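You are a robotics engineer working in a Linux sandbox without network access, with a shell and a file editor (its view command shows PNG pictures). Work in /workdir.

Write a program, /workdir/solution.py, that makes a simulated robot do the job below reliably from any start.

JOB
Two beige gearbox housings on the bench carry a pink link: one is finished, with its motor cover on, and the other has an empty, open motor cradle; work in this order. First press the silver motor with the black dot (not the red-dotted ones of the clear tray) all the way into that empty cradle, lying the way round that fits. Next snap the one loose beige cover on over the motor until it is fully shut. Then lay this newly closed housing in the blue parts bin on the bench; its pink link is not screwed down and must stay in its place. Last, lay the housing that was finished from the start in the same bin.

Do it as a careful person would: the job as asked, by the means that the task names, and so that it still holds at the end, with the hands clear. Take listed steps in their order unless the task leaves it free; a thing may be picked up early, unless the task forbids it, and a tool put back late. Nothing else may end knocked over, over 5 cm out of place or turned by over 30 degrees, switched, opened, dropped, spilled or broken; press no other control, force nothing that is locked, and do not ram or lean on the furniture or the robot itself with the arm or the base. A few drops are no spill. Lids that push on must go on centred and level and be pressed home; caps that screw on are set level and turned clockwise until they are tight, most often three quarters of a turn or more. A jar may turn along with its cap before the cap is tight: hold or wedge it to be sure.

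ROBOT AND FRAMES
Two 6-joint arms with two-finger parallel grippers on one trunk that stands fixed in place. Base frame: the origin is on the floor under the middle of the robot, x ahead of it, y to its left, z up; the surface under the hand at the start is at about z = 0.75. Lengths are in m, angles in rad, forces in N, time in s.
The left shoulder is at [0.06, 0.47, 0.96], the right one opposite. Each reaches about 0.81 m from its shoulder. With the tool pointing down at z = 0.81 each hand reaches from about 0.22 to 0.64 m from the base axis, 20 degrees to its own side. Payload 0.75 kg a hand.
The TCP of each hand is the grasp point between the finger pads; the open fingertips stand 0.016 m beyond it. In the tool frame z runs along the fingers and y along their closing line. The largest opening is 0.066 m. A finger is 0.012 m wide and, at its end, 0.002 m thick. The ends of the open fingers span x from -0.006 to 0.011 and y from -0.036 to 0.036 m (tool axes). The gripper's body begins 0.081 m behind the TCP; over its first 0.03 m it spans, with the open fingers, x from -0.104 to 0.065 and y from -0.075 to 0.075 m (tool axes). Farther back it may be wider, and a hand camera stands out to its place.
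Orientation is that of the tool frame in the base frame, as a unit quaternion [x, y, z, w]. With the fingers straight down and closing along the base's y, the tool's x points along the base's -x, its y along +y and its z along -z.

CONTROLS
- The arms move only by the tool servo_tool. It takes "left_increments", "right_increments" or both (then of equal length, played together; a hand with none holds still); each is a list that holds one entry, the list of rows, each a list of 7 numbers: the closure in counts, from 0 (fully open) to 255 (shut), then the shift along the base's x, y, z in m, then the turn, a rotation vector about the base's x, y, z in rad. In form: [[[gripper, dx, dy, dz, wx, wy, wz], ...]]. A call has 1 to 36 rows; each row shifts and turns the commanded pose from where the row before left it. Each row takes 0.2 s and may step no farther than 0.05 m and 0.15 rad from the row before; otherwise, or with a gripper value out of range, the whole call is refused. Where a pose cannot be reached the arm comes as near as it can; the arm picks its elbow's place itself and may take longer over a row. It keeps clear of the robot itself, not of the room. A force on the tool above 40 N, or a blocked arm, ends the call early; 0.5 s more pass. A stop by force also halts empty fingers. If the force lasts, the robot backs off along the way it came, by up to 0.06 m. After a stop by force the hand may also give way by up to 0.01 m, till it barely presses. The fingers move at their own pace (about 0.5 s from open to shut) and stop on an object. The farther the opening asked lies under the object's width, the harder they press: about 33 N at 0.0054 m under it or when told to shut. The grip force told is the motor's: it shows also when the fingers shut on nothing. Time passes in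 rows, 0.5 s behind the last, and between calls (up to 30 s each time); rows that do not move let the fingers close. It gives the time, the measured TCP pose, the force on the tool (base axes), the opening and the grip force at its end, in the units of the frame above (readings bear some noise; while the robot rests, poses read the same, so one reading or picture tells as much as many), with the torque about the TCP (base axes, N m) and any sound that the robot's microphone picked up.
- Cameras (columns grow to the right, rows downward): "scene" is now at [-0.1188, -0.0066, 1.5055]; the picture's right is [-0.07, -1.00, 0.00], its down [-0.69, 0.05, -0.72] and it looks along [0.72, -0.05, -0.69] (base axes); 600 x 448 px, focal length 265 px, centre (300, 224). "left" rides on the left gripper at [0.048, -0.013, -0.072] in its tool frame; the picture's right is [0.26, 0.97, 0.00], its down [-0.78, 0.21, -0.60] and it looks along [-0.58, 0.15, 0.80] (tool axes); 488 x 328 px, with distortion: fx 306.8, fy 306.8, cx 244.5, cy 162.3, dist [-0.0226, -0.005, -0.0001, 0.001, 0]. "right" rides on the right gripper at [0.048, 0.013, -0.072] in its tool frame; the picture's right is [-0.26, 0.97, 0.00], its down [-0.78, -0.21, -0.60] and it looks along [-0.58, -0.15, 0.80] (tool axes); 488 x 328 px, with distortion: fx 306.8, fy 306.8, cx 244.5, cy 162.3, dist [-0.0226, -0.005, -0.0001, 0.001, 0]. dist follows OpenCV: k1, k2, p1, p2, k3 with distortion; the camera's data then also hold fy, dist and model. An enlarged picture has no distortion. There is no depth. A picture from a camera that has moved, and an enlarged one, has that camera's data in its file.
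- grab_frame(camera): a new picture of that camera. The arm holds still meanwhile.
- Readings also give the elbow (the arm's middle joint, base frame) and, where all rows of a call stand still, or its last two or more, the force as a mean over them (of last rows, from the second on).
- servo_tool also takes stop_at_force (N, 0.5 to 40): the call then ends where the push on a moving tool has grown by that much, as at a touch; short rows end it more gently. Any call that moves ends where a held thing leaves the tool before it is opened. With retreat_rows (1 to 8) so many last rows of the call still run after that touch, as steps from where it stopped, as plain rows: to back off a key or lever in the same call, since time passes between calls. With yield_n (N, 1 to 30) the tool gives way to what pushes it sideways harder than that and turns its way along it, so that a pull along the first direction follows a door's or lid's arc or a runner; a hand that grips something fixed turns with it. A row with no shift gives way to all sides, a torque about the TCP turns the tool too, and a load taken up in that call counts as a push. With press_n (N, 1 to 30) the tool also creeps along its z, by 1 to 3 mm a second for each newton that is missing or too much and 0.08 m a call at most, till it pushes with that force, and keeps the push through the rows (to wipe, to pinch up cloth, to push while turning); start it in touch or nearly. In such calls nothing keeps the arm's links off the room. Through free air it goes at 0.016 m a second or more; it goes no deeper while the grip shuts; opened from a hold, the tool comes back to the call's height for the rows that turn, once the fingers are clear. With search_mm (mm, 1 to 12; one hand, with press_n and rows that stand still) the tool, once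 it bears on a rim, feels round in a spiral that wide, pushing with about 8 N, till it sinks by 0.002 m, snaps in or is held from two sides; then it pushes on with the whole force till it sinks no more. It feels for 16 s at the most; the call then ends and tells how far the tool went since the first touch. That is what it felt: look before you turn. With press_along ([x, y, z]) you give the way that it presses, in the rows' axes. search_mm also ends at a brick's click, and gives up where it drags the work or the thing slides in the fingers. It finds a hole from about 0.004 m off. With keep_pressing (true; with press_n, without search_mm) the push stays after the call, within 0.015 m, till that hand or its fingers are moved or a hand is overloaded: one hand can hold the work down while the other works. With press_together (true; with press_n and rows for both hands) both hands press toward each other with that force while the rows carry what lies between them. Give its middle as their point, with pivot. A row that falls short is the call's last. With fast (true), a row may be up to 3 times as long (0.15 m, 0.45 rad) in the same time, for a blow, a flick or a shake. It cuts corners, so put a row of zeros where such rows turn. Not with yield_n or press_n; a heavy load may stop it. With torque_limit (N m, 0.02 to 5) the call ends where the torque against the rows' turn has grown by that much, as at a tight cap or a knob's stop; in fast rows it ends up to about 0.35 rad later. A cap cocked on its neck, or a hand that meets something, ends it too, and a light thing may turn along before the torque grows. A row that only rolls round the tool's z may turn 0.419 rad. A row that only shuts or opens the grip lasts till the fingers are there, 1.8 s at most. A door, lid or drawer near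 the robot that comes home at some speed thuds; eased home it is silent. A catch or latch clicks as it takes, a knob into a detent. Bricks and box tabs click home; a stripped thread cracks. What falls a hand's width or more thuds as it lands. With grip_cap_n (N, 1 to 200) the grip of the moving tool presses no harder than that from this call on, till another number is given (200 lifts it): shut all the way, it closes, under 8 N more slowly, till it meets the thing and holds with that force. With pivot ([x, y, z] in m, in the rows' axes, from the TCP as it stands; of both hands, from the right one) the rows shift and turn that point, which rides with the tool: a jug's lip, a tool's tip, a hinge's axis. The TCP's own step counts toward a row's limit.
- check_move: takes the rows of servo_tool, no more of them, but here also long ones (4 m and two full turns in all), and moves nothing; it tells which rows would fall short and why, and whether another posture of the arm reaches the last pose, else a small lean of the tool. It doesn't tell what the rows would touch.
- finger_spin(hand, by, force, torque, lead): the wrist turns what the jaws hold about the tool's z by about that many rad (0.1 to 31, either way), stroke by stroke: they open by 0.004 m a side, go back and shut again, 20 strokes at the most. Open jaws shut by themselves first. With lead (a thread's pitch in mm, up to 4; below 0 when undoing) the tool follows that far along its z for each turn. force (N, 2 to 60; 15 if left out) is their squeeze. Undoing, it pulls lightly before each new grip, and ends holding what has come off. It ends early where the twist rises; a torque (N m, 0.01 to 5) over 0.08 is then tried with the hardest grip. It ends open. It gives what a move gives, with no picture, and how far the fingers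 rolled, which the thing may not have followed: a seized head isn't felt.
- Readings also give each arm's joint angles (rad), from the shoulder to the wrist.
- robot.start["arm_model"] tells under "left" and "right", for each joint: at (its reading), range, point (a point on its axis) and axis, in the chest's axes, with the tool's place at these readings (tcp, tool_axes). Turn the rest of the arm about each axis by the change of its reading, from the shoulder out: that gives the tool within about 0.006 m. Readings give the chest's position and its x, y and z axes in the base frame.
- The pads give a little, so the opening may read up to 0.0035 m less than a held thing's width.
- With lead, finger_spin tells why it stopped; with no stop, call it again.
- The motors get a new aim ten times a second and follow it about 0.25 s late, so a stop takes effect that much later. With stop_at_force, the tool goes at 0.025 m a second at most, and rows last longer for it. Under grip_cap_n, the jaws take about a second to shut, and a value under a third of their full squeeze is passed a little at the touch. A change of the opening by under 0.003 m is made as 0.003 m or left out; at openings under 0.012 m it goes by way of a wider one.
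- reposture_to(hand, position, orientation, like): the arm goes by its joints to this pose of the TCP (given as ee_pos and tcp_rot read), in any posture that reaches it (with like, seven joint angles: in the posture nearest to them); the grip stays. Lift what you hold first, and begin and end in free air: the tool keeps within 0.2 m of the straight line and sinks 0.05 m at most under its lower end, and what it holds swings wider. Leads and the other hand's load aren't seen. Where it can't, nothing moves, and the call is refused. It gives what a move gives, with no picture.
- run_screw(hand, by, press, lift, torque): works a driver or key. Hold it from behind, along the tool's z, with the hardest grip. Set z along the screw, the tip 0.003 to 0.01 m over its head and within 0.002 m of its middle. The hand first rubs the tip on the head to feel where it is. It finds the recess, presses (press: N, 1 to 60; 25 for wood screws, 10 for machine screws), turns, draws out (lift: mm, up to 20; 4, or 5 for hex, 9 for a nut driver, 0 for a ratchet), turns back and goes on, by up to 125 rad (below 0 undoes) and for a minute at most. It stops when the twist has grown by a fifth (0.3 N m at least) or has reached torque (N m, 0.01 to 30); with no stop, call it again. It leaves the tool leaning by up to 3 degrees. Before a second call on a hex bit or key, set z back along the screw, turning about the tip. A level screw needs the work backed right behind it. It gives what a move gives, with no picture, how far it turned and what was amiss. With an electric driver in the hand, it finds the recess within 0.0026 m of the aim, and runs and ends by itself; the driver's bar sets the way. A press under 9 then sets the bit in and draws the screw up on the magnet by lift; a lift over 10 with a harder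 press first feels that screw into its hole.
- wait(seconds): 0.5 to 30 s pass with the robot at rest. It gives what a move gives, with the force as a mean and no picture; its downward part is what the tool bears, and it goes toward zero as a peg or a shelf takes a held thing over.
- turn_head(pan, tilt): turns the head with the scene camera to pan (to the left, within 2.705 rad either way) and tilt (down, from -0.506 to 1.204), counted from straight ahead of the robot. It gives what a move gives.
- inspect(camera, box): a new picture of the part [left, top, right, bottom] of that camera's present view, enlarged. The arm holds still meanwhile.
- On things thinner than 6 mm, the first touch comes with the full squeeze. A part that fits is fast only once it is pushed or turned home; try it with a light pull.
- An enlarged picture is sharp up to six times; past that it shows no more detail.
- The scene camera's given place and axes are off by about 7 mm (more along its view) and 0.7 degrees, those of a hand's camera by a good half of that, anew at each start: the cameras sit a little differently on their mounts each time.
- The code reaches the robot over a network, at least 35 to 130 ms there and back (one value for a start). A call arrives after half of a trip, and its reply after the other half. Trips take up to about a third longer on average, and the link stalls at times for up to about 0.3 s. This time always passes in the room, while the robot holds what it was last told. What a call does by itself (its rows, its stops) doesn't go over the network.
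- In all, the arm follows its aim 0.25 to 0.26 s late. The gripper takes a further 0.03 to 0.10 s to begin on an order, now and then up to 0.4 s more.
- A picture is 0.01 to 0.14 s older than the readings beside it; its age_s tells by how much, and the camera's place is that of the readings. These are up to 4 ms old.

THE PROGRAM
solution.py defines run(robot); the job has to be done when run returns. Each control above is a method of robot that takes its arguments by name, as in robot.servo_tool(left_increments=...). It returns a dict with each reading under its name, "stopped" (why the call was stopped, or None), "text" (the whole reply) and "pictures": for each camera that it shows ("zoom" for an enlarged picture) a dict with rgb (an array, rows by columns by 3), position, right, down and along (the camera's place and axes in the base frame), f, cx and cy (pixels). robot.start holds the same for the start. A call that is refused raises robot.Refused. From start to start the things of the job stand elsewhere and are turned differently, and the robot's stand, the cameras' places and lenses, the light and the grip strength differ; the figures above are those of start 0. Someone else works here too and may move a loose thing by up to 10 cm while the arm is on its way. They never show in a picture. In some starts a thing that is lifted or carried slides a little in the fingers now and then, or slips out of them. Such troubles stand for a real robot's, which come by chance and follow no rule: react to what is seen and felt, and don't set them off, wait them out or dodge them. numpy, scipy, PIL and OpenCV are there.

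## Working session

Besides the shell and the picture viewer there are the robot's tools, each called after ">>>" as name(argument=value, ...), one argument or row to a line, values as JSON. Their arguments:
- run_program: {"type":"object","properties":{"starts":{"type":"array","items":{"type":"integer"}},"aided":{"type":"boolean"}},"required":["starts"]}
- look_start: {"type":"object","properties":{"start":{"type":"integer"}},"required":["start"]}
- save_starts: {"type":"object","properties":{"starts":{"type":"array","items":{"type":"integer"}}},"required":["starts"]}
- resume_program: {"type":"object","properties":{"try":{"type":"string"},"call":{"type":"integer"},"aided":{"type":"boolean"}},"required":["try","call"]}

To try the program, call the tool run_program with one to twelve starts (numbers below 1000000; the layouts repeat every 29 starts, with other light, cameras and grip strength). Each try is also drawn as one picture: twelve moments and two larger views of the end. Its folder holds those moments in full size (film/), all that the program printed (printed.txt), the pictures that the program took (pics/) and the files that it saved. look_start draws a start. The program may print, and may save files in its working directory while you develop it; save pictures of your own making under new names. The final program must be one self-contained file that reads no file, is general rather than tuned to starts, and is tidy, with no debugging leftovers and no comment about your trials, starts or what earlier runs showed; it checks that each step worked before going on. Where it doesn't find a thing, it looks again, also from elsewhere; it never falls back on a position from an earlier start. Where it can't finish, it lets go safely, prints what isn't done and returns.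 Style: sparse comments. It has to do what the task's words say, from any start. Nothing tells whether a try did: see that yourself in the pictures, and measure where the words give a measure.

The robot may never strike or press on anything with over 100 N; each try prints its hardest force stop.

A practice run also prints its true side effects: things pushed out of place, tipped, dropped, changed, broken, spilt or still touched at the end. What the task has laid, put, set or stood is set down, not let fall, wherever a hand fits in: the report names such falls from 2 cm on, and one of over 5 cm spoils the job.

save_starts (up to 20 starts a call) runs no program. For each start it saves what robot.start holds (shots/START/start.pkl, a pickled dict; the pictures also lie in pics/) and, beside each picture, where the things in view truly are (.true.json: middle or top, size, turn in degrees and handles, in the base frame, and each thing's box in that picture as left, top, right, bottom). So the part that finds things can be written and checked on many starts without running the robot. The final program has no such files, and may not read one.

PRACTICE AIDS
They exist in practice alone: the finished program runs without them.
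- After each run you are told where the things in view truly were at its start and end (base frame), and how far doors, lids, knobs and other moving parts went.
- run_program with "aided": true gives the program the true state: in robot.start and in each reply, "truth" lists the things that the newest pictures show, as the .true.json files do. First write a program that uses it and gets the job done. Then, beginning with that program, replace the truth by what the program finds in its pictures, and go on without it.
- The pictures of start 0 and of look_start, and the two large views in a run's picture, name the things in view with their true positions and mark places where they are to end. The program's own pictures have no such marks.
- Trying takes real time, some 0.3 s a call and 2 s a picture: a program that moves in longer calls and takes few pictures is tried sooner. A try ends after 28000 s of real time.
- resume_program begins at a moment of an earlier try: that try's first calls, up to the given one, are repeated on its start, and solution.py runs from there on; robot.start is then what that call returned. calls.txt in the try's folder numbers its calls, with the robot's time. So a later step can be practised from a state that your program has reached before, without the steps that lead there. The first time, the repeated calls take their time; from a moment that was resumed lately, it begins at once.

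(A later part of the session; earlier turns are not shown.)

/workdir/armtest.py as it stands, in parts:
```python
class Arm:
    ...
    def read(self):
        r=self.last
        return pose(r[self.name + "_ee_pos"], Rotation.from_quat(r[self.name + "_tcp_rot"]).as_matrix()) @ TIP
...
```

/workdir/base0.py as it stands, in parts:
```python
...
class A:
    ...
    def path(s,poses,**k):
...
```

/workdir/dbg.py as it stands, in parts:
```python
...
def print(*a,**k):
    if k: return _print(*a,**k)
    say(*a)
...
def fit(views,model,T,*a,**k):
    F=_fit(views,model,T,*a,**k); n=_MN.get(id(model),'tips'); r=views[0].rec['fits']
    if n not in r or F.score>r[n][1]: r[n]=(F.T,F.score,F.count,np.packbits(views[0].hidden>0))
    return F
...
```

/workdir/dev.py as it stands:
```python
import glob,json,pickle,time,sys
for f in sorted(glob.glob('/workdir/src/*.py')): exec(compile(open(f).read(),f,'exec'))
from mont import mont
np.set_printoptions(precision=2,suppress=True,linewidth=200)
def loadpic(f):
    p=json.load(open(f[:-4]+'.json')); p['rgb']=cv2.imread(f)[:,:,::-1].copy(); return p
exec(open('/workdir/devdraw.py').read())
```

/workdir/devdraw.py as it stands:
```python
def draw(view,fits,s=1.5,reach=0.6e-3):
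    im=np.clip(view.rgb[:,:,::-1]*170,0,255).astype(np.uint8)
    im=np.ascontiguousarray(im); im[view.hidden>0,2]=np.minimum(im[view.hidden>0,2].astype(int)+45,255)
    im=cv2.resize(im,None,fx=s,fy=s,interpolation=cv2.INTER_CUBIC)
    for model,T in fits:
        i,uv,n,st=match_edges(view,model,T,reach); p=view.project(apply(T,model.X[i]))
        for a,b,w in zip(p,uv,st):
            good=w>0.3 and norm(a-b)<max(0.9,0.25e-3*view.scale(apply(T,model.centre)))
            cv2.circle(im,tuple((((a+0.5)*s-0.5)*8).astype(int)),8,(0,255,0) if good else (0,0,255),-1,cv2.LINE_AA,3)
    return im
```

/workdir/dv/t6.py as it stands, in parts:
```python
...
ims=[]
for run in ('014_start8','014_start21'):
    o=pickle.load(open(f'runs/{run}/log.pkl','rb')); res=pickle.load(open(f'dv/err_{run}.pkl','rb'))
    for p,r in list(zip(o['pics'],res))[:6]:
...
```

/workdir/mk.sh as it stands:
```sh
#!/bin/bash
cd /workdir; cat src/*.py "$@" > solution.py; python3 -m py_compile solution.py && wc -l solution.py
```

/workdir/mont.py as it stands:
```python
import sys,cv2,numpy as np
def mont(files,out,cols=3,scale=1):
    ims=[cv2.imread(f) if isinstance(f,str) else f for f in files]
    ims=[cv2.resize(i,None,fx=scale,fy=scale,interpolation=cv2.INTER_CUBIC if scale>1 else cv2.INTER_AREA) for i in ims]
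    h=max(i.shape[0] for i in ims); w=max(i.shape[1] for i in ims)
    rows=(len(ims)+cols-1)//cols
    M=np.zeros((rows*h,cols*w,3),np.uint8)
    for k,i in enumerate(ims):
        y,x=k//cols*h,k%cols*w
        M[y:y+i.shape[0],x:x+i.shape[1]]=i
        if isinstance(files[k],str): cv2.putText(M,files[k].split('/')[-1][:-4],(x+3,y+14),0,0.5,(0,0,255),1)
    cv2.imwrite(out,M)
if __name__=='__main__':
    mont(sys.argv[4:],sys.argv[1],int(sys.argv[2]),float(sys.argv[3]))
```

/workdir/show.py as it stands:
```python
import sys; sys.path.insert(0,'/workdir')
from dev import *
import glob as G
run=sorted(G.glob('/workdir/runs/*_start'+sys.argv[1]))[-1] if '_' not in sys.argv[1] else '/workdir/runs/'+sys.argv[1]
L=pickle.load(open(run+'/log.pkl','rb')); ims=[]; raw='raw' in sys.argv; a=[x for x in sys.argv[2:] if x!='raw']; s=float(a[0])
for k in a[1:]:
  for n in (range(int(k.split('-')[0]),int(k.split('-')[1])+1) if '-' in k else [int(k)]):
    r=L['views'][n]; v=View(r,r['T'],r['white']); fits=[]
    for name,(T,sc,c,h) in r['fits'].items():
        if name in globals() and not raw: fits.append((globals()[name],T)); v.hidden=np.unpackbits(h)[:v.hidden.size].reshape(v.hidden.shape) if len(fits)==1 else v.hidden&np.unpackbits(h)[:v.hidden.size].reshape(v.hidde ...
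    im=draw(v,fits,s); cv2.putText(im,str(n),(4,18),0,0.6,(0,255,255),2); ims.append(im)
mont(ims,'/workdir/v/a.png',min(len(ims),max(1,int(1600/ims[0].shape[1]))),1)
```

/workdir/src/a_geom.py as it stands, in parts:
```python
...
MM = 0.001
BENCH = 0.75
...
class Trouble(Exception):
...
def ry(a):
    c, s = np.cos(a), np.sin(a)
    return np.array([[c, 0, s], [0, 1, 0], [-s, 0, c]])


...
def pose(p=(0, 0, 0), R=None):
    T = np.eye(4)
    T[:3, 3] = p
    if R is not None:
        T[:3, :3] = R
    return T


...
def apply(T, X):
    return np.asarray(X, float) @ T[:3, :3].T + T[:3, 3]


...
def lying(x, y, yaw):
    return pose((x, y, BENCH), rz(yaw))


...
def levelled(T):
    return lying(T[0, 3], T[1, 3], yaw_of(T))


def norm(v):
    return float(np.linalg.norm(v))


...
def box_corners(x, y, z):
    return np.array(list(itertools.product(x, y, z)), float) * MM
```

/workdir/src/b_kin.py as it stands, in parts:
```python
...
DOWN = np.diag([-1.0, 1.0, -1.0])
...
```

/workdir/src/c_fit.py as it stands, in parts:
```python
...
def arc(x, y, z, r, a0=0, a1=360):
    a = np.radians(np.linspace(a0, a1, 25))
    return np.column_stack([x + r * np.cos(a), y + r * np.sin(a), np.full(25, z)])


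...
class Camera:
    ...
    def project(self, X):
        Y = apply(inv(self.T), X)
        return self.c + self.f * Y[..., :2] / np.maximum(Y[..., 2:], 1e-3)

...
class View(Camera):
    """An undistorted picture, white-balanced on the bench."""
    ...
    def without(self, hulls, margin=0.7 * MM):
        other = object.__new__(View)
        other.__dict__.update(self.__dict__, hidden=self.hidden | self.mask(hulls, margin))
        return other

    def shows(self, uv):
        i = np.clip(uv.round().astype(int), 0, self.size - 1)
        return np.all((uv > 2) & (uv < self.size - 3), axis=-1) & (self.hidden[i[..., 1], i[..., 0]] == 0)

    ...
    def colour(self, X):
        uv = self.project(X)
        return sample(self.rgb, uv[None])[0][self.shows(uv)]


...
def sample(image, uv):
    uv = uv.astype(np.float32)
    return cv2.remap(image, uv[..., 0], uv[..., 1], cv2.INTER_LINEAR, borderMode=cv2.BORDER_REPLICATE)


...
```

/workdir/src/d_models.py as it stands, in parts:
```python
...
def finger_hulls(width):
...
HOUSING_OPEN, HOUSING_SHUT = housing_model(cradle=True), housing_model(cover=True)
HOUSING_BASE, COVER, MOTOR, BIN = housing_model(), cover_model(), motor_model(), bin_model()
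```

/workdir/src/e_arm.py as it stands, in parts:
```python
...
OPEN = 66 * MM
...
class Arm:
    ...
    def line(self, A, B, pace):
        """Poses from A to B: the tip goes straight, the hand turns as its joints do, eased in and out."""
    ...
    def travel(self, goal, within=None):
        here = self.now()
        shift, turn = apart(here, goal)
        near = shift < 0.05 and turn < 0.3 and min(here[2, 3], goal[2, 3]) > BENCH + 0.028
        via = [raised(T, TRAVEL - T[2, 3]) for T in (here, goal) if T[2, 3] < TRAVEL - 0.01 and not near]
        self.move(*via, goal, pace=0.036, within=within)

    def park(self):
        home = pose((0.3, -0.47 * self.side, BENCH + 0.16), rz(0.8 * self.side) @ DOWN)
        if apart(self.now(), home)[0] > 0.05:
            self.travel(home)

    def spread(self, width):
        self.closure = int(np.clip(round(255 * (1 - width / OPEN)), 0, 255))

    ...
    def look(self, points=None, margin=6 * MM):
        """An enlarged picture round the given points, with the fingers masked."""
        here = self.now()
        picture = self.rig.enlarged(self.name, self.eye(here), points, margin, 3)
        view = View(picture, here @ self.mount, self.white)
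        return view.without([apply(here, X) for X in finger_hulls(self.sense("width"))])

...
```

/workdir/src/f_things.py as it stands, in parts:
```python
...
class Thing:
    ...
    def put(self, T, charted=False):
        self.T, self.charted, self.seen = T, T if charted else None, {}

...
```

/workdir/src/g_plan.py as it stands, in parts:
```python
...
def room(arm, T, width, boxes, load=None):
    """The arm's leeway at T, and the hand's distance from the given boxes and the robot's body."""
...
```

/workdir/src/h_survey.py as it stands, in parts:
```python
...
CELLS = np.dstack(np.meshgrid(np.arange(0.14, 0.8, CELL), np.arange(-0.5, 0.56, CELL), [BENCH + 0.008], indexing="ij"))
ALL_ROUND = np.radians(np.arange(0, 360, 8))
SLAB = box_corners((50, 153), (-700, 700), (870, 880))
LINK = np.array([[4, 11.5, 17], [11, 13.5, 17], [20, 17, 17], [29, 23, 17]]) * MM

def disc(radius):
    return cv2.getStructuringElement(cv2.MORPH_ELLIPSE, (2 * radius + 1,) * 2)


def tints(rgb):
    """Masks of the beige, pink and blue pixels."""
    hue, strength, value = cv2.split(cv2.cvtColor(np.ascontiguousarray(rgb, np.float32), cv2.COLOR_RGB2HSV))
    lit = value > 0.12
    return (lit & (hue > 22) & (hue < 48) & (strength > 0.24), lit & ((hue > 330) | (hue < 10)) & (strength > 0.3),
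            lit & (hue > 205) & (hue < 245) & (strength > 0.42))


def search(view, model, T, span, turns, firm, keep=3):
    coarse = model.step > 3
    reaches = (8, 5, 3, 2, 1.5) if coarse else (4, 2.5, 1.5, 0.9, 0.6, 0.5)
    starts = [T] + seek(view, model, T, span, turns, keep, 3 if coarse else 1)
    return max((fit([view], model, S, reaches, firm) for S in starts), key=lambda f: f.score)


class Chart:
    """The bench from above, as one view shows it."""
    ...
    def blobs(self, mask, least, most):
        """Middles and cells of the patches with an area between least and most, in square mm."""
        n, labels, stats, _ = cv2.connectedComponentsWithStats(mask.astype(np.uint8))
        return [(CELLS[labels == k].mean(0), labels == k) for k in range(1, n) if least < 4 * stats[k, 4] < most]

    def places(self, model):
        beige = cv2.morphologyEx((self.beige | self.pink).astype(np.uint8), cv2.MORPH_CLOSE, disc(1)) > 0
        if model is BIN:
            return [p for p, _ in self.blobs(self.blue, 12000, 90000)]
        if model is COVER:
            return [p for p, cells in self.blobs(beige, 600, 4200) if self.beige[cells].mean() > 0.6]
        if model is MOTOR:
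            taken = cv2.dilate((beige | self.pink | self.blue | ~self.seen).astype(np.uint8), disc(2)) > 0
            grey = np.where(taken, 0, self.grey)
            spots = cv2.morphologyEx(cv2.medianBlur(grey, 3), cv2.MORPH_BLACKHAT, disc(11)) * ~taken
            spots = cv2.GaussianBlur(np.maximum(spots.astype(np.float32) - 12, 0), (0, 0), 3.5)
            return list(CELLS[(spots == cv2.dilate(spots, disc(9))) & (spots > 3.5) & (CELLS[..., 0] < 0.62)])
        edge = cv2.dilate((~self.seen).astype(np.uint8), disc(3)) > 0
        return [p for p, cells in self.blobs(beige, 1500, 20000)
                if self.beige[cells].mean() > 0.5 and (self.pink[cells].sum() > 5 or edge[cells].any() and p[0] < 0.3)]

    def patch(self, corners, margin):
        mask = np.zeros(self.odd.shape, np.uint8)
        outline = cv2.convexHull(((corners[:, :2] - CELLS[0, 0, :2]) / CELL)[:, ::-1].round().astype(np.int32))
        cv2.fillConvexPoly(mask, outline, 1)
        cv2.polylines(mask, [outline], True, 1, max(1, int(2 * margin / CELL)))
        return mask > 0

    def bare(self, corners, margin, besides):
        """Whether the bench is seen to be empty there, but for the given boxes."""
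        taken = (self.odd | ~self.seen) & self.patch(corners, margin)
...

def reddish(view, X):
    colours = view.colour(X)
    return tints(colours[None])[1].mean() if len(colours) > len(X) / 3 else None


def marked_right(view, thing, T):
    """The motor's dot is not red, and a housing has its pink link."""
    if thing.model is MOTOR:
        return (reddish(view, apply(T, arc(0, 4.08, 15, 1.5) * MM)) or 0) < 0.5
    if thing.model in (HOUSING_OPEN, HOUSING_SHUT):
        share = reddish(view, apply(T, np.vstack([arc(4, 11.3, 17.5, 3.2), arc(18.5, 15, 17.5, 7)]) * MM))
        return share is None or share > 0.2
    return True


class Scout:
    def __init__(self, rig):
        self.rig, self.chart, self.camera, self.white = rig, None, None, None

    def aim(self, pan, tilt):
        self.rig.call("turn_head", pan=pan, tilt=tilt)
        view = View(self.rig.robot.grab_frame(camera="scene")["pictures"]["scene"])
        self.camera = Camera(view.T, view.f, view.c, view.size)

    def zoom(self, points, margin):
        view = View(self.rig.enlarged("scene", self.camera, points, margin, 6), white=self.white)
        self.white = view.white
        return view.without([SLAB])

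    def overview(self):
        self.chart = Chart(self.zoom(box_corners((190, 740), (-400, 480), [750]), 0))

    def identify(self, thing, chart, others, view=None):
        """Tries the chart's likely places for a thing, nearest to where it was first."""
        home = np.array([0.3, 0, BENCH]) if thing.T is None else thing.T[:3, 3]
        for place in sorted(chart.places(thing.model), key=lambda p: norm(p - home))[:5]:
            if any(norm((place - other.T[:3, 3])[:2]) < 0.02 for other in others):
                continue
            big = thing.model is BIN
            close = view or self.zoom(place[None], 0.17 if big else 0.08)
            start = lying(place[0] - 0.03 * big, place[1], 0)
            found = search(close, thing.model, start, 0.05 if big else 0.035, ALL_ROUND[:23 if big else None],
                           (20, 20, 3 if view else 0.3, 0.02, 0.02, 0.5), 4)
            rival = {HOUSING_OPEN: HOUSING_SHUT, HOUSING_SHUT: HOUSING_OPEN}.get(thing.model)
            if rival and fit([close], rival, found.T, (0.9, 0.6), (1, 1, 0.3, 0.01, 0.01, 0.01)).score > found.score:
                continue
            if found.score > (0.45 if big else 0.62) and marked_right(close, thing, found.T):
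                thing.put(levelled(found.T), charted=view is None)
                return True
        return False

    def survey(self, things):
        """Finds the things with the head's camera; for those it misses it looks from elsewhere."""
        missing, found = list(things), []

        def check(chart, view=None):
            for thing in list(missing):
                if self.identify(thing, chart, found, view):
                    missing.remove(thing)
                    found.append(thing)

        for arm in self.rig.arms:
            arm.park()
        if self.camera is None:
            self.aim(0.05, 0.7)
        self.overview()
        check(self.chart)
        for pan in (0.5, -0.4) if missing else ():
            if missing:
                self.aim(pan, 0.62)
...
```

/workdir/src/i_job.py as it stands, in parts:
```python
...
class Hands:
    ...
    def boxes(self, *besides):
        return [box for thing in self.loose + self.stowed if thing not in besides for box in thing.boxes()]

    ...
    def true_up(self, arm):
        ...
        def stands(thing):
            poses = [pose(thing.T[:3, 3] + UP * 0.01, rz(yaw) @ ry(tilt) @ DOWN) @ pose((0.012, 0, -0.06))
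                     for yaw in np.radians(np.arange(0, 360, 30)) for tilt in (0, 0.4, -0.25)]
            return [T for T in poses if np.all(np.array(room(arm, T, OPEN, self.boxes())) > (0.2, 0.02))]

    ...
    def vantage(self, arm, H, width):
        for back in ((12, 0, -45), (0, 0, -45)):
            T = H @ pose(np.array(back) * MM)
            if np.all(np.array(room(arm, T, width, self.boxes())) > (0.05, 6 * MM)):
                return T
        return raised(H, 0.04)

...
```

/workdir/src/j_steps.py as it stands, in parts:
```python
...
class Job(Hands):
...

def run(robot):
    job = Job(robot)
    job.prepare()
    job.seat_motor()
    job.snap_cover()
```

>>> run_program(
  starts=[21,1],
)

```text
start 21: the program ran to its end; ended at 107 s after 53 calls; force stops 0; side effects: none; picture: runs/016_start21/film.png
truly, at the start (base frame, m): black-dotted motor middle [0.28, -0.028, 0.757], turned 80.0 degrees; motor cradle of the housing with a loose link top [0.285, -0.176, 0.752], turned 171.0 degrees; housing with a loose link middle [0.275, -0.138, 0.761], turned 171.0 degrees; pin bin top [0.52, -0.06, 0.754], turned 90.0 degrees; closed motor housing middle [0.308, 0.105, 0.761], turned 179.0 degrees; motor cover middle [0.31, 0.064, 0.767], turned 179.0 degrees; toy motor middle [0.323, 0.069, 0.759], turned 179.0 degrees; motor cover middle [0.37, 0.05, 0.756], turned 90.0 degrees; pin bin middle [0.52, -0.06, 0.787], turned 90.0 degrees; bare housing middle [0.511, 0.196, 0.761], turned 81.0 degrees; reject dish middle [0.49, -0.215, 0.762], turned 90.0 degrees; marker pen middle [0.56, -0.22, 0.759], turned 102.0 degrees; screw tray middle [0.565, 0.325, 0.758], turned 93.0 degrees; toy motor middle [0.675, -0.169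, 0.772], turned 92.0 degrees; parts scale middle [0.545, -0.42, 0.759], turned 90.0 degrees; toy motor middle [0.675, -0.194, 0.772], turned 91.0 degrees
truly, at the end (base frame, m): black-dotted motor middle [0.32, -0.062, 0.757], turned 76.0 degrees; motor cradle of the housing with a loose link top [0.285, -0.176, 0.752], turned 171.0 degrees; housing with a loose link middle [0.275, -0.138, 0.761], turned 171.0 degrees; pin bin top [0.52, -0.06, 0.754], turned 90.0 degrees; closed motor housing middle [0.308, 0.105, 0.761], turned 179.0 degrees; motor cover middle [0.31, 0.064, 0.767], turned 179.0 degrees; toy motor middle [0.323, 0.069, 0.759], turned 179.0 degrees; crank link middle [0.259, -0.152, 0.767], turned 171.0 degrees; motor cover middle [0.37, 0.05, 0.756], turned 90.0 degrees; pin bin middle [0.52, -0.06, 0.787], turned 90.0 degrees; bare housing middle [0.509, 0.447, 0.761], turned 94.0 degrees; bare housing middle [0.514, 0.515, 0.761], turned 87.0 degrees; reject dish middle [0.49, -0.215, 0.762], turned 90.0 degrees; bare housing middle [0.511, 0.196, 0.761], turned 81.0 degrees; screw tray middle [0.565, 0.325, 0.758], turned 93.0 degrees; marker pen middle [0.56, -0.22, 0.759], turned 102.0 degrees
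truly, parts that move: parts scale tare button slides from 0 (shut) to 2 (open) mm: -0 at the start, -0 to -0 on the way, -0 at the end
EXC <run_path>.Trouble: the motor is not where it was

start 1: the program ran to its end; ended at 56 s after 27 calls; force stops 0; side effects: none; picture: runs/016_start1/film.png
truly, at the start (base frame, m): black-dotted motor middle [0.249, -0.078, 0.757], turned 157.0 degrees; motor cradle of the housing with a loose link top [0.349, -0.103, 0.752], turned 1.0 degrees; housing with a loose link middle [0.366, -0.139, 0.761], turned 1.0 degrees; pin bin top [0.52, -0.01, 0.754], turned 90.0 degrees; closed motor housing middle [0.316, 0.22, 0.761], turned -80.0 degrees; motor cover middle [0.37, 0.1, 0.756], turned 90.0 degrees; crank link middle [0.335, 0.209, 0.767], turned -80.0 degrees; washer-head screw middle [0.332, 0.219, 0.766], turned -80.0 degrees; motor cover middle [0.357, 0.23, 0.767], turned -80.0 degrees; toy motor middle [0.349, 0.241, 0.759], turned -80.0 degrees; pin bin middle [0.52, -0.01, 0.787], turned 90.0 degrees; bare housing middle [0.511, 0.246, 0.761], turned 81.0 degrees; crank link middle [0.379, -0.122, 0.767], turned 1.0 degrees; reject dish middle [0.49, -0.165, 0.762], turned 90.0 degrees; marker pen middle [0.56, -0.17, 0.759], turned 102.0 degrees; screw tray middle [0.565, 0.375, 0.758], turned 93.0 degrees
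truly, at the end (base frame, m): black-dotted motor middle [0.249, -0.078, 0.757], turned 157.0 degrees; motor cradle of the housing with a loose link top [0.349, -0.103, 0.752], turned 1.0 degrees; housing with a loose link middle [0.366, -0.139, 0.761], turned 1.0 degrees; pin bin top [0.52, -0.01, 0.754], turned 90.0 degrees; closed motor housing middle [0.316, 0.22, 0.761], turned -80.0 degrees; washer-head screw middle [0.332, 0.219, 0.766], turned -80.0 degrees; motor cover middle [0.357, 0.23, 0.767], turned -80.0 degrees; toy motor middle [0.349, 0.241, 0.759], turned -80.0 degrees; crank link middle [0.335, 0.209, 0.767], turned -80.0 degrees; motor cover middle [0.37, 0.1, 0.756], turned 90.0 degrees; bare housing middle [0.511, 0.246, 0.761], turned 81.0 degrees; screw tray middle [0.565, 0.375, 0.758], turned 93.0 degrees; parts scale middle [0.545, -0.37, 0.759], turned 90.0 degrees; bare housing middle [0.509, 0.497, 0.761], turned 94.0 degrees; ink pad middle [0.525, -0.625, 0.758], turned 90.0 degrees; rubber stamp middle [0.6, -0.52, 0.789], turned -180.0 degrees
EXC <run_path>.Trouble: the finished housing is not where it was
```

```bash
cd /workdir && cut -c1-200 runs/016_start21/log.txt | head -90
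```

```text
  14.9 identify blue bin True (511.7 -72.0 750.0 | 88.9 t0.0) v7 BIN 0.65/301 
  14.9 identify housing with the loose link True (266.9 -146.8 750.0 | 169.9 t0.0) v9 HOUSING_OPEN 0.90/503 HOUSING_SHUT 0.52/472 
  14.9 identify finished housing True (304.3 97.5 750.0 | 178.0 t0.0) v10 HOUSING_SHUT 0.91/474 HOUSING_OPEN 0.57/505 
  14.9 identify cover False  v11 COVER 0.41/327 
  14.9 identify motor True (267.8 -34.8 750.0 | 78.9 t0.0) v12 MOTOR 0.93/284 
  20.9 identify cover False  v15 COVER 0.38/327 
  23.5 identify cover False  v17  
  29.3 identify cover False  v19 COVER 0.48/313 
  31.7 identify cover False  v20 COVER 0.50/102 
  34.7 identify cover True (312.8 63.5 750.0 | 179.2 t0.0) v21 COVER 0.84/302 
  47.0 sight right housing  (268.1 -146.5 749.9 | 170.8 t0.2) v22 HOUSING_OPEN 0.94/329 
  54.7 sight right housing  (268.6 -146.0 749.9 | 170.9 t0.4) v23 HOUSING_OPEN 0.96/339 
  57.9 sight right housing  (268.4 -146.1 749.9 | 170.8 t0.4) v24 HOUSING_OPEN 0.96/308 
  64.2 sight right housing  (268.3 -146.6 750.2 | 170.8 t0.4) v25 HOUSING_OPEN 0.93/451 
  64.2 true_up right [-0.16  0.03  0.04 -0.37 -0.55  0.4 ] [-12.94  -6.82  -0.34] 
  77.9 sight left finished (304.6 98.1 749.9 | 177.8 t0.0) v26 HOUSING_SHUT 0.98/235 
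  85.8 sight left finished (304.4 97.8 750.1 | 178.2 t0.9) v27 HOUSING_SHUT 0.97/361 
  89.1 sight left finished (304.6 97.7 750.1 | 178.3 t0.3) v28 HOUSING_SHUT 0.88/384 
  95.5 sight left finished (304.4 97.4 750.9 | 177.4 t0.6) v29 HOUSING_SHUT 0.94/420 
  95.5 true_up left [ 0.19 -0.09 -0.01  1.86 -0.98  0.43] [-5.62 -2.79 -0.03] 
  95.5 route motor right cost 0.6 tilt 0 lean 0.0 w20 -> (274.8 -187.2 752.2 | 170.8 t0.0) last=True 
 107.0 sight TROUBLE the motor is not where it was v30 MOTOR 0.25/301
 107.0 take TROUBLE the motor is not where it was v30 MOTOR 0.25/301
 107.0 Traceback (most recent call last):
  File "solution.py", line 1381, in run
    try: _run(robot)
         ~~~~^^^^^^^
  File "solution.py", line 1324, in run
    job.seat_motor()
    ~~~~~~~~~~~~~~^^
  File "solution.py", line 1315, in seat_motor
    self.mount(self.motor, MOTOR_SEAT, np.array([11, 6.8]) * MM, 15 * MM, 6 * MM)
    ~~~~~~~~~~^^^^^^^^^^^^^^^^^^^^^^^^^^^^^^^^^^^^^^^^^^^^^^^^^^^^^^^^^^^^^^^^^^^
  File "solution.py", line 1297, in mount
    arm, _ = self.bring(part, [self.fresh.T @ seat], self.fresh)
             ~~~~~~~~~~^^^^^^^^^^^^^^^^^^^^^^^^^^^^^^^^^^^^^^^^^
  File "solution.py", line 1231, in bring
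    plan, last = self.take(thing, lambda: self.route(thing, goals, onto))
                 ~~~~~~~~~^^^^^^^^^^^^^^^^^^^^^^^^^^^^^^^^^^^^^^^^^^^^^^^
  File "solution.py", line 1363, in g
    try: r=f(self,*a,**k)
           ~^^^^^^^^^^^^^
  File "solution.py", line 1160, in take
    self.sight(arm, thing, 0.03)
    ~~~~~~~~~~^^^^^^^^^^^^^^^^^^
  File "solution.py", line 1363, in g
    try: r=f(self,*a,**k)
           ~^^^^^^^^^^^^^
  File "solution.py", line 1064, in sight
    raise Trouble(f"the {thing.name} is not where it was")
<run_path>.Trouble: the motor is not where it was
```

```bash
cd /workdir && wc -l src/*.py | tail -12; grep -v '^  File\|^    ' runs/016_start1/log.txt | cut -c1-200 | tail -8; python3 show.py 21 0.85 6 11 && cp v/a.png v/b.png; n=$(grep -o 'v[0-9]* ' runs/016_start1/log.txt | tail -1 | tr -d 'v '); python3 show.py 1 1.2 $n; python3 mont.py v/c.png 2 1 v/b.png v/a.png
```

```text
   97 src/a_geom.py
   53 src/b_kin.py
  232 src/c_fit.py
  117 src/d_models.py
  194 src/e_arm.py
   71 src/f_things.py
  102 src/g_plan.py
  163 src/h_survey.py
  206 src/i_job.py
   90 src/j_steps.py
 1325 total
  35.0 sight right housing  (365.8 -128.1 749.9 | 2.4 t0.3) v14 HOUSING_OPEN 0.85/414 
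  42.6 sight right housing  (365.0 -129.0 749.9 | 2.1 t0.1) v15 HOUSING_OPEN 0.99/395 
  42.6 true_up right [-0.59 -0.14 -0.5   4.23 -1.17 -2.75] [-1.35  2.76 -0.19] 
  55.8 sight TROUBLE the finished housing is not where it was v16 HOUSING_SHUT 1.00/251
  55.8 true_up TROUBLE the finished housing is not where it was v16 HOUSING_SHUT 1.00/251
  55.8 Traceback (most recent call last):
<run_path>.Trouble: the finished housing is not where it was
```

View /workdir/v/c.png

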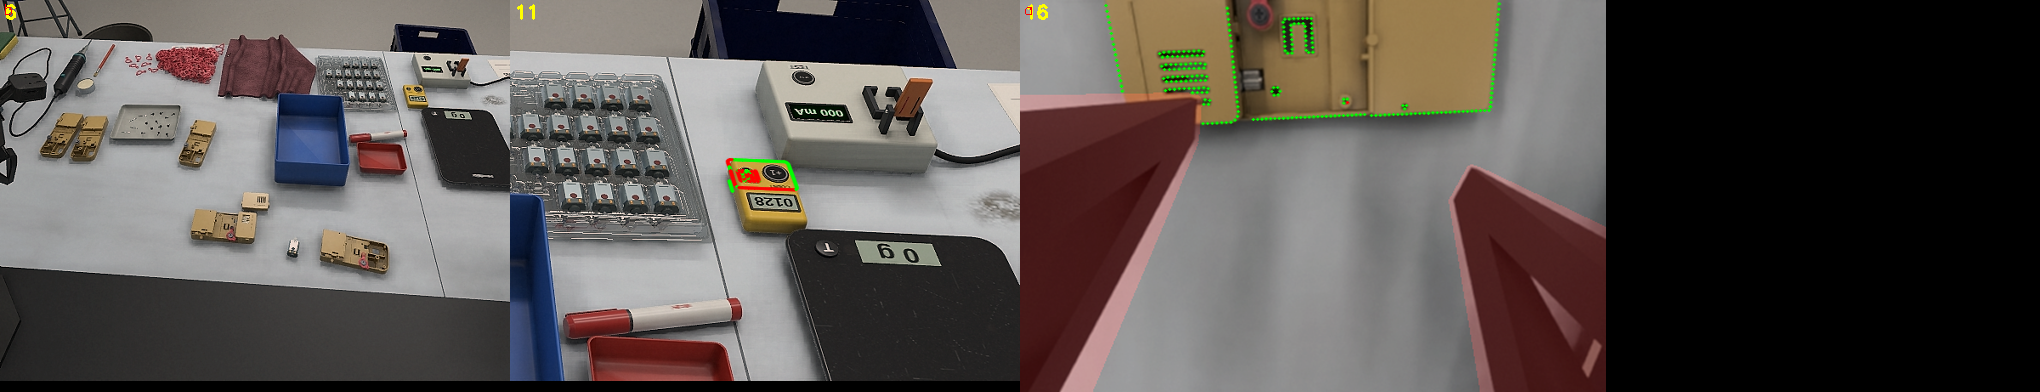

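```bash
cd /workdir && cat > dv/t8.py <<'EOF'
import sys; sys.path.insert(0,'/workdir')
from dev import *
X,Y=np.meshgrid(np.arange(-5,38,0.125),np.arange(32,0,-0.125)); out=[]
for key in ('loose','closed'):
  for z in (16.5,17.5,18.5):
    acc=np.zeros(X.shape+(3,)); n=np.zeros(X.shape)
    for run in ('013_start2','014_start8','014_start16','014_start21'):
        o=pickle.load(open(f'runs/{run}/log.pkl','rb')); res=pickle.load(open(f'dv/err_{run}.pkl','rb'))
        for p,r in zip(o['pics'],res):
            if key not in p['name'] or r['score']<0.8: continue
            v=View(p,p['now']@p['mount']).without([apply(p['now'],H) for H in finger_hulls(p['width'])]); uv=v.project(apply(r['fit'],np.dstack([X,Y,X*0+z])*MM)); ok=v.shows(uv)
            acc+=sample(v.rgb,uv)*ok[...,None]; n+=ok
    im=np.ascontiguousarray(np.clip(acc/np.maximum(n,1)[...,None]*210,0,255).astype(np.uint8)[:,:,::-1])
    for x in range(0,38,5): cv2.line(im,((x+5)*8,0),((x+5)*8,8),(255,255,255)); cv2.putText(im,str(x),((x+5)*8-5,20),0,0.35,(255,255,255))
    for y in range(5,32,5): cv2.line(im,(0,(32-y)*8),(8,(32-y)*8),(255,255,255)); cv2.putText(im,str(y),(10,(32-y)*8+4),0,0.35,(255,255,255))
    out.append(im)
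mont(out,'v/a.png',3,1.4)
EOF
python3 dv/t8.py
```

```text
(no output)
```

View /workdir/v/a.png

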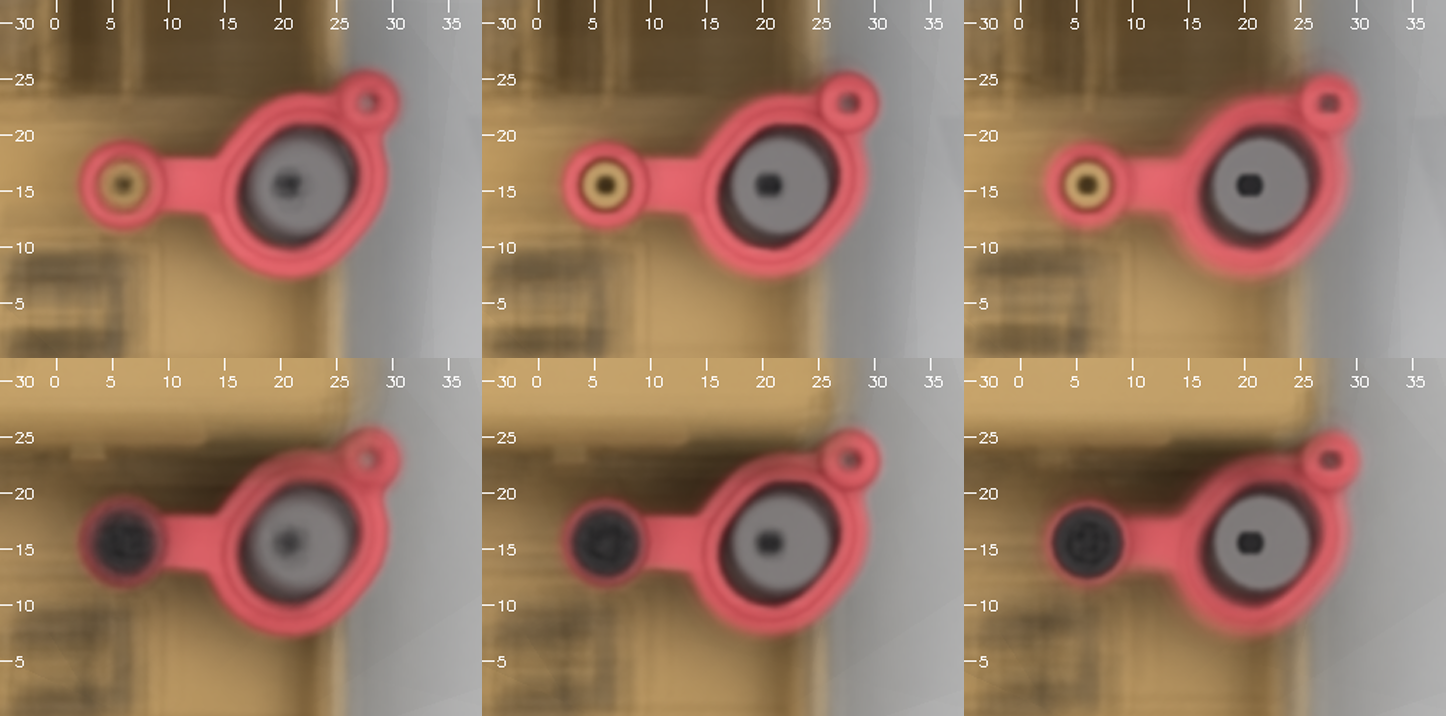

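```bash
cd /workdir && python3 - <<'EOF'
s=open('src/h_survey.py').read()
a=s.index("LINK = "); b=s.index("\n\n\ndef disc")
s=s[:a]+'''LINK = np.array([(x, y, 17.5) for x, y in ((10.8, 15.5), (12.5, 14.5), (12.5, 16.5), (14.5, 15.5), (17, 10.3), (20.5, 8.7),
                                           (24.5, 9.7), (27.5, 13), (28.3, 17), (22, 22.3), (18, 20.5), (29.2, 23))]) * MM'''+s[b:]
a=s.index("    def places(self, model):"); b=s.index("    def patch(")
s=s[:a]+'''    def places(self, model):
        """Where a thing of this kind may lie, likeliest first."""
        beige = cv2.morphologyEx((self.beige | self.pink).astype(np.uint8), cv2.MORPH_CLOSE, disc(1)) > 0
        if model is MOTOR:
            taken = cv2.dilate((beige | self.blue | ~self.seen).astype(np.uint8), disc(2)) > 0
            grey = cv2.medianBlur(np.where(taken, 0, self.grey), 3)
            spots = np.min([cv2.morphologyEx(grey, cv2.MORPH_BLACKHAT, shape)
                            for shape in (disc(11), np.ones((1, 27)), np.ones((27, 1)))], axis=0) * ~taken
            spots = cv2.GaussianBlur(np.maximum(spots.astype(np.float32) - 12, 0), (0, 0), 3.5)
            peaks = (spots == cv2.dilate(spots, disc(9))) & (spots > 2) & (CELLS[..., 0] < 0.62)
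            return list(CELLS[peaks][np.argsort(-(spots * (0.7 - CELLS[..., 0]))[peaks])])
        if model is BIN:
            places = [p - (0.03, 0, 0) for p, _ in self.blobs(self.blue, 12000, 90000)]
        elif model is COVER:
            places = [p for p, cells in self.blobs(beige, 600, 4200) if self.beige[cells].mean() > 0.6]
        else:
            around = cv2.blur(self.beige.astype(np.float32), (25, 25))
            edge = cv2.dilate((~self.seen).astype(np.uint8), disc(3)) > 0
            places = [p for p, cells in self.blobs(cv2.dilate(self.pink.astype(np.uint8), disc(2)), 150, 1200)
                      if around[cells].mean() > 0.2]
            places += [p for p, cells in self.blobs(beige, 1500, 12000)
                       if edge[cells].any() and p[0] < 0.3 and self.pink[cells].sum() < 10]
        return sorted(places, key=lambda p: norm(p - (0.3, 0, BENCH)))

'''+s[b:]
a=s.index("def reddish"); b=s.index("class Scout")
s=s[:a]+'''def reddish(view, X):
    """The share of the points that look red or pink; None where too few of them are in view."""
    colours = view.colour(X)
    return tints(colours[None])[1].mean() if len(colours) > len(X) / 3 else None


def marked_right(view, thing, T):
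    """The motor's dot is not red, and a housing has its pink link."""
    if thing.model is MOTOR:
        return (reddish(view, apply(T, arc(0, 4.08, 15, 1.5) * MM)) or 0) < 0.5
    share = reddish(view, apply(T, LINK)) if thing.model in (HOUSING_OPEN, HOUSING_SHUT) else None
    return share is None or share > 0.3


'''+s[b:]
a=s.index("    def overview(self):")
s=s[:a]+'''    def overview(self):
        view = self.zoom(box_corners((190, 740), (-400, 480), [750]), 0)
        self.chart = Chart(view)
        return view

    def identify(self, thing, view, others, enlarge):
        hulls = [apply(other.T, other.model.hull) for other in others]
        view = view.without(hulls, 2 * MM)
        places = Chart(view).places(thing.model)[:6]
        if thing.T is not None:
            places.sort(key=lambda p: norm(p - thing.T[:3, 3]))
        big = thing.model is BIN
        for place in places:
            close = self.zoom(place[None], 0.19 if big else 0.08).without(hulls) if enlarge else view
            found = search(close, thing.model, lying(*place[:2], 0), 0.05 if big else 0.04, ALL_ROUND[:23 if big else None],
                           (20, 20, 0.3 if enlarge else 3, 0.02, 0.02, 0.5), 4)
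            rival = {HOUSING_OPEN: HOUSING_SHUT, HOUSING_SHUT: HOUSING_OPEN}.get(thing.model)
            if rival and fit([close], rival, found.T, (0.9, 0.6), (1, 1, 0.3, 0.01, 0.01, 0.01)).score > found.score:
                continue
            if found.score > (0.45 if big else 0.62) and found.count > 120 and marked_right(close, thing, found.T):
                thing.put(levelled(found.T), charted=enlarge)
                return True
        return False

    def outlooks(self):
        """Views of the bench: the head's usual one, then with the head turned, then from the hands."""
        for arm in self.rig.arms:
            arm.park()
        if self.pan != 0.05:
            self.aim(0.05, 0.7)
        yield self.overview(), True
        for pan in (0.5, -0.4):
            self.aim(pan, 0.62)
            yield self.zoom(box_corners((190, 800), (-500, 560), [750]), 0), True
        for arm in self.rig.arms:
            for x, y in itertools.product((0.26, 0.36), (0.3, 0.17, 0.04)):
                arm.spread(OPEN)
                arm.travel(pose((x, -y * arm.side, BENCH + 0.15), ry(0.1) @ DOWN))
                yield arm.look(), False
            arm.park()

    def survey(self, things):
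        missing, found = list(things), []
        for view, enlarge in self.outlooks():
            for thing in list(missing):
                if self.identify(thing, view, found, enlarge):
                    missing.remove(thing)
                    found.append(thing)
            if not missing:
                return
        raise Trouble(f"the {missing[0].name} is not to be seen")
'''
s=s.replace("self.rig, self.chart, self.camera, self.white = rig, None, None, None","self.rig = rig\n        self.chart = self.camera = self.white = self.pan = None")
s=s.replace("        self.camera = Camera(view.T, view.f, view.c, view.size)","        self.camera, self.pan = Camera(view.T, view.f, view.c, view.size), pan")
open('src/h_survey.py','w').write(s)
s=open('src/i_job.py').read()
s=s.replace("@ pose((0.012, 0, -0.06))","@ pose((0.028, 0, -0.06))").replace("((12, 0, -45), (0, 0, -45))","((20, 0, -45), (10, 0, -45), (0, 0, -45))")
s=s.replace("if np.all(np.array(room(arm, T, width, self.boxes())) > (0.05, 6 * MM)):","if T[2, 3] > H[2, 3] + 0.03 and np.all(np.array(room(arm, T, width, self.boxes())) > (0.05, 6 * MM)):")
open('src/i_job.py','w').write(s)
s=open('src/j_steps.py').read()
a=s.index("def run(robot)")
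s=s[:a].rstrip()+'''

    def recover(self):
        for arm in self.rig.arms:
            if arm.load:
                raise SystemError("holding")
        self.scout.survey(self.loose)


def run(robot):
    job = Job(robot)
    for step in (job.prepare, job.seat_motor, job.snap_cover):
        for attempt in range(3):
            try:
                step()
                break
            except Trouble as trouble:
                print(trouble)
                job.recover()
'''
open('src/j_steps.py','w').write(s)
EOF
python3 - <<'EOF'
import sys; sys.path.insert(0,'/workdir')
from dev import *
for s in (6,10,25,4):
    o=pickle.load(open(f'runs/011_start{s}/log.pkl','rb')); c=Chart(View(o['pics']['over']).without([SLAB]))
    print(s,[[(p[:2]*1e3).round().astype(int).tolist() for p in c.places(m)] for m in (MOTOR,HOUSING_OPEN)])
EOF
cat > lg.sh <<'EOF'
#!/bin/bash
# lg.sh START [skip-pattern]
d=$(ls -d /workdir/runs/*_start$1 | tail -1); grep -v '^  File\|^    [a-z~^]\|^     *[~^]' $d/log.txt | cut -c1-${W:-190} | grep -v "${2:-@@@}"
EOF
chmod +x lg.sh; ./mk.sh dbg.py
```

```text
6 [[[236, -72], [558, -272], [512, 260], [556, 330]], [[306, -247], [323, 257]]]
10 [[[286, -32], [572, -226], [534, 302]], [[229, -143], [326, 290]]]
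25 [[[458, -54]], [[353, -89], [439, 91]]]
4 [[[348, 78], [578, 298], [614, -232], [606, 350], [616, 314]], [[350, -89], [394, 307]]]
1400 solution.py
```

>>> run_program(
  starts=[21,1],
)

```text
start 21: the program ran to its end; ended at 302 s after 172 calls; force stops 1, the hardest at 51 N; side effects: none; picture: runs/017_start21/film.png
truly, at the start (base frame, m): black-dotted motor middle [0.28, -0.028, 0.757], turned 80.0 degrees; motor cradle of the housing with a loose link top [0.285, -0.176, 0.752], turned 171.0 degrees; housing with a loose link middle [0.275, -0.138, 0.761], turned 171.0 degrees; pin bin top [0.52, -0.06, 0.754], turned 90.0 degrees; closed motor housing middle [0.308, 0.105, 0.761], turned 179.0 degrees; motor cover middle [0.31, 0.064, 0.767], turned 179.0 degrees; toy motor middle [0.323, 0.069, 0.759], turned 179.0 degrees; motor cover middle [0.37, 0.05, 0.756], turned 90.0 degrees; pin bin middle [0.52, -0.06, 0.787], turned 90.0 degrees; bare housing middle [0.511, 0.196, 0.761], turned 81.0 degrees; reject dish middle [0.49, -0.215, 0.762], turned 90.0 degrees; marker pen middle [0.56, -0.22, 0.759], turned 102.0 degrees; screw tray middle [0.565, 0.325, 0.758], turned 93.0 degrees; toy motor middle [0.675, -0.169, 0.772], turned 92.0 degrees; parts scale middle [0.545, -0.42, 0.759], turned 90.0 degrees; toy motor middle [0.675, -0.194, 0.772], turned 91.0 degrees
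truly, at the end (base frame, m): black-dotted motor middle [0.254, -0.179, 0.765], turned 153.0 degrees; motor cradle of the housing with a loose link top [0.254, -0.179, 0.752], turned 158.0 degrees; housing with a loose link middle [0.253, -0.139, 0.761], turned 158.0 degrees; pin bin top [0.52, -0.06, 0.754], turned 90.0 degrees; closed motor housing middle [0.308, 0.105, 0.761], turned 179.0 degrees; bare housing middle [0.509, 0.447, 0.761], turned 94.0 degrees; bare housing middle [0.514, 0.515, 0.761], turned 87.0 degrees; parts scale middle [0.545, -0.42, 0.759], turned 90.0 degrees; steel pin middle [0.575, 0.365, 0.755], turned 130.0 degrees; reject dish middle [0.49, -0.215, 0.762], turned 90.0 degrees; rubber stamp middle [0.6, -0.57, 0.789], turned -180.0 degrees; screw tray middle [0.565, 0.325, 0.758], turned 93.0 degrees; ink pad middle [0.525, -0.675, 0.758], turned 90.0 degrees; parts scale tare button middle [0.631, -0.365, 0.769], slid to -0.0 (shut 0.0, open 0.002); marker pen middle [0.56, -0.22, 0.759], turned 102.0 degrees; bare housing middle [0.511, 0.196, 0.761], turned 81.0 degrees
truly, parts that move: parts scale tare button slides from 0 (shut) to 2 (open) mm: -0 at the start, -0 to -0 on the way, -0 at the end
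EXC <run_path>.Trouble: the motor is not to be seen

start 1: the program ran to its end; ended at 258 s after 161 calls; force stops 0; side effects: link tipped; link was pushed out of place; picture: runs/017_start1/film.png
truly, at the start (base frame, m): black-dotted motor middle [0.249, -0.078, 0.757], turned 157.0 degrees; motor cradle of the housing with a loose link top [0.349, -0.103, 0.752], turned 1.0 degrees; housing with a loose link middle [0.366, -0.139, 0.761], turned 1.0 degrees; pin bin top [0.52, -0.01, 0.754], turned 90.0 degrees; closed motor housing middle [0.316, 0.22, 0.761], turned -80.0 degrees; motor cover middle [0.37, 0.1, 0.756], turned 90.0 degrees; crank link middle [0.335, 0.209, 0.767], turned -80.0 degrees; washer-head screw middle [0.332, 0.219, 0.766], turned -80.0 degrees; motor cover middle [0.357, 0.23, 0.767], turned -80.0 degrees; toy motor middle [0.349, 0.241, 0.759], turned -80.0 degrees; pin bin middle [0.52, -0.01, 0.787], turned 90.0 degrees; bare housing middle [0.511, 0.246, 0.761], turned 81.0 degrees; crank link middle [0.379, -0.122, 0.767], turned 1.0 degrees; reject dish middle [0.49, -0.165, 0.762], turned 90.0 degrees; marker pen middle [0.56, -0.17, 0.759], turned 102.0 degrees; screw tray middle [0.565, 0.375, 0.758], turned 93.0 degrees
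truly, at the end (base frame, m): black-dotted motor middle [0.252, -0.386, 0.757], turned 98.0 degrees; motor cradle of the housing with a loose link top [0.295, -0.123, 0.768], turned 104.0 degrees; housing with a loose link middle [0.256, -0.117, 0.76], turned 104.0 degrees; pin bin top [0.52, -0.01, 0.754], turned 90.0 degrees; closed motor housing middle [0.316, 0.22, 0.761], turned -80.0 degrees; bare housing middle [0.509, 0.497, 0.761], turned 94.0 degrees; toy motor middle [0.349, 0.241, 0.759], turned -80.0 degrees; motor cover middle [0.357, 0.23, 0.767], turned -80.0 degrees; washer-head screw middle [0.332, 0.219, 0.766], turned -80.0 degrees; bare housing middle [0.514, 0.565, 0.761], turned 87.0 degrees; crank link middle [0.335, 0.209, 0.767], turned -80.0 degrees; parts scale middle [0.545, -0.37, 0.759], turned 90.0 degrees; screw tray middle [0.565, 0.375, 0.758], turned 93.0 degrees; washer-head screw middle [0.557, 0.344, 0.756], turned -118.0 degrees; ink pad middle [0.525, -0.625, 0.758], turned 90.0 degrees; washer-head screw middle [0.571, 0.354, 0.756], turned 2.0 degrees
truly, parts that move: parts scale tare button slides from 0 (shut) to 2 (open) mm: -0 at the start, -0 to -0 on the way, -0 at the end
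EXC <run_path>.Trouble: the housing with the loose link is not to be seen
```

```bash
cd /workdir && ./lg.sh 1 '^right_\|^left_\|^chest\|^head\|identify' | sed -n '9,110p'
```

```text
  73.2 sight left finished (316.8 232.8 750.0 | -78.1 t0.4) v19 HOUSING_SHUT 0.95/362 
  73.2 true_up left [ 0.62 -0.29 -0.4  -3.99  1.04 -1.4 ] [-0.95  6.48 -3.51] 
  73.2 route motor right cost 1.1 tilt 7 lean 0.0 w20 -> (350.6 -90.1 752.2 | 2.0 t0.0) last=True 
  81.8 sight TROUBLE the motor is not where it was v20 MOTOR 0.03/120
  81.8 take TROUBLE the motor is not where it was v20 MOTOR 0.03/120
  81.8 the motor is not where it was
  86.9 route motor right cost 2.2 tilt 0 lean 0.0 w20 -> (351.1 -90.0 752.0 | 1.1 t0.0) last=True 
  94.4 sight right motor (304.1 -95.4 750.2 | 144.3 t0.1) v27 MOTOR 0.91/301 
  97.2 sight right motor (304.1 -96.1 750.2 | 144.2 t0.3) v28 MOTOR 0.84/276 
 109.9 take motor width 0.0187 hold (-0.8 -0.8 5.9 | 152.5 t0.2) 
 116.8 feel [-0.07 -0.75  0.52] [-0.38 -0.35 -0.  ] v29 MOTOR 0.83/173 
 116.8 sight right housing  (365.2 -129.2 750.0 | 1.7 t0.2) v29 MOTOR 0.83/173 HOUSING_OPEN 0.79/238 
 116.8    off [ 0.73  1.57 31.36] [ 0.8  0.5 -1.2]
 122.3 feel [ 0.03 -0.66  0.66] [-0.25 -0.9   0.02] v30 MOTOR 0.81/174 
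 122.3 sight right housing  (365.0 -129.4 749.8 | 1.4 t0.3) v30 MOTOR 0.81/174 HOUSING_OPEN 0.81/199 
 122.3    off [ 0.    0.01 11.16] [0.1 0.4 0.2]
 122.3 feel [ 0.01 -0.7   0.59] [-0.28 -0.87 -0.04] v31 MOTOR 0.81/174 
 122.3 sight right housing  (365.0 -129.4 749.9 | 1.4 t0.3) v31 MOTOR 0.81/174 HOUSING_OPEN 0.82/198 
 122.3    off [ 0.03  0.02 11.19] [0.1 0.5 0.2]
 128.4 feel [ 0.01 -0.71 -0.14] [ 4.48 -0.92  0.23] v32 MOTOR 0.76/175 
 128.4 sight right housing  (365.4 -128.8 750.1 | 1.5 t0.2) v32 MOTOR 0.76/175 HOUSING_OPEN 0.83/184 
 128.4    off [0.37 0.17 8.97] [-4.6 -0.2 -0.3]
 135.1 feel [ 0.1  -0.44 -0.91] [12.19 -0.91  0.37] v33 MOTOR 0.78/179 
 135.1 sight right housing  (364.5 -130.0 750.1 | 1.4 t0.2) v33 MOTOR 0.78/179 HOUSING_OPEN 0.85/175 
 135.1    off [0.12 0.09 8.11] [-7.6 -0.1 -0.1]
 142.1 feel [ 0.21 -0.1  -1.53] [21.62  0.3   0.62] v34 MOTOR 0.90/182 
 142.1 sight right housing  (363.6 -131.5 750.2 | 0.6 t0.2) v34 MOTOR 0.90/182 HOUSING_OPEN 0.83/153 
 142.1    off [0.51 0.21 7.41] [-9.5 -1.4  0.4]
 150.1 feel [ 0.67 -0.22 -1.42] [25.67  1.82 -1.72] v35 MOTOR 0.83/185 
 150.1 sight right housing  (364.1 -131.5 750.1 | 0.3 t0.2) v35 MOTOR 0.83/185 HOUSING_OPEN 0.68/137 
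 150.1    off [0.25 0.05 7.68] [-3.9 -2.1  2.3]
 153.9    rests 0.33 0.07 [-2.4   1.48  3.64] [-16.9  -7.8   2.5]
 167.7 the right hand does not get to its place
 218.2 !! None ['heard: thud']
 258.0 Traceback (most recent call last):
<run_path>.Trouble: the right hand does not get to its place

During handling of the above exception, another exception occurred:

Traceback (most recent call last):
<run_path>.Trouble: the housing with the loose link is not to be seen
```

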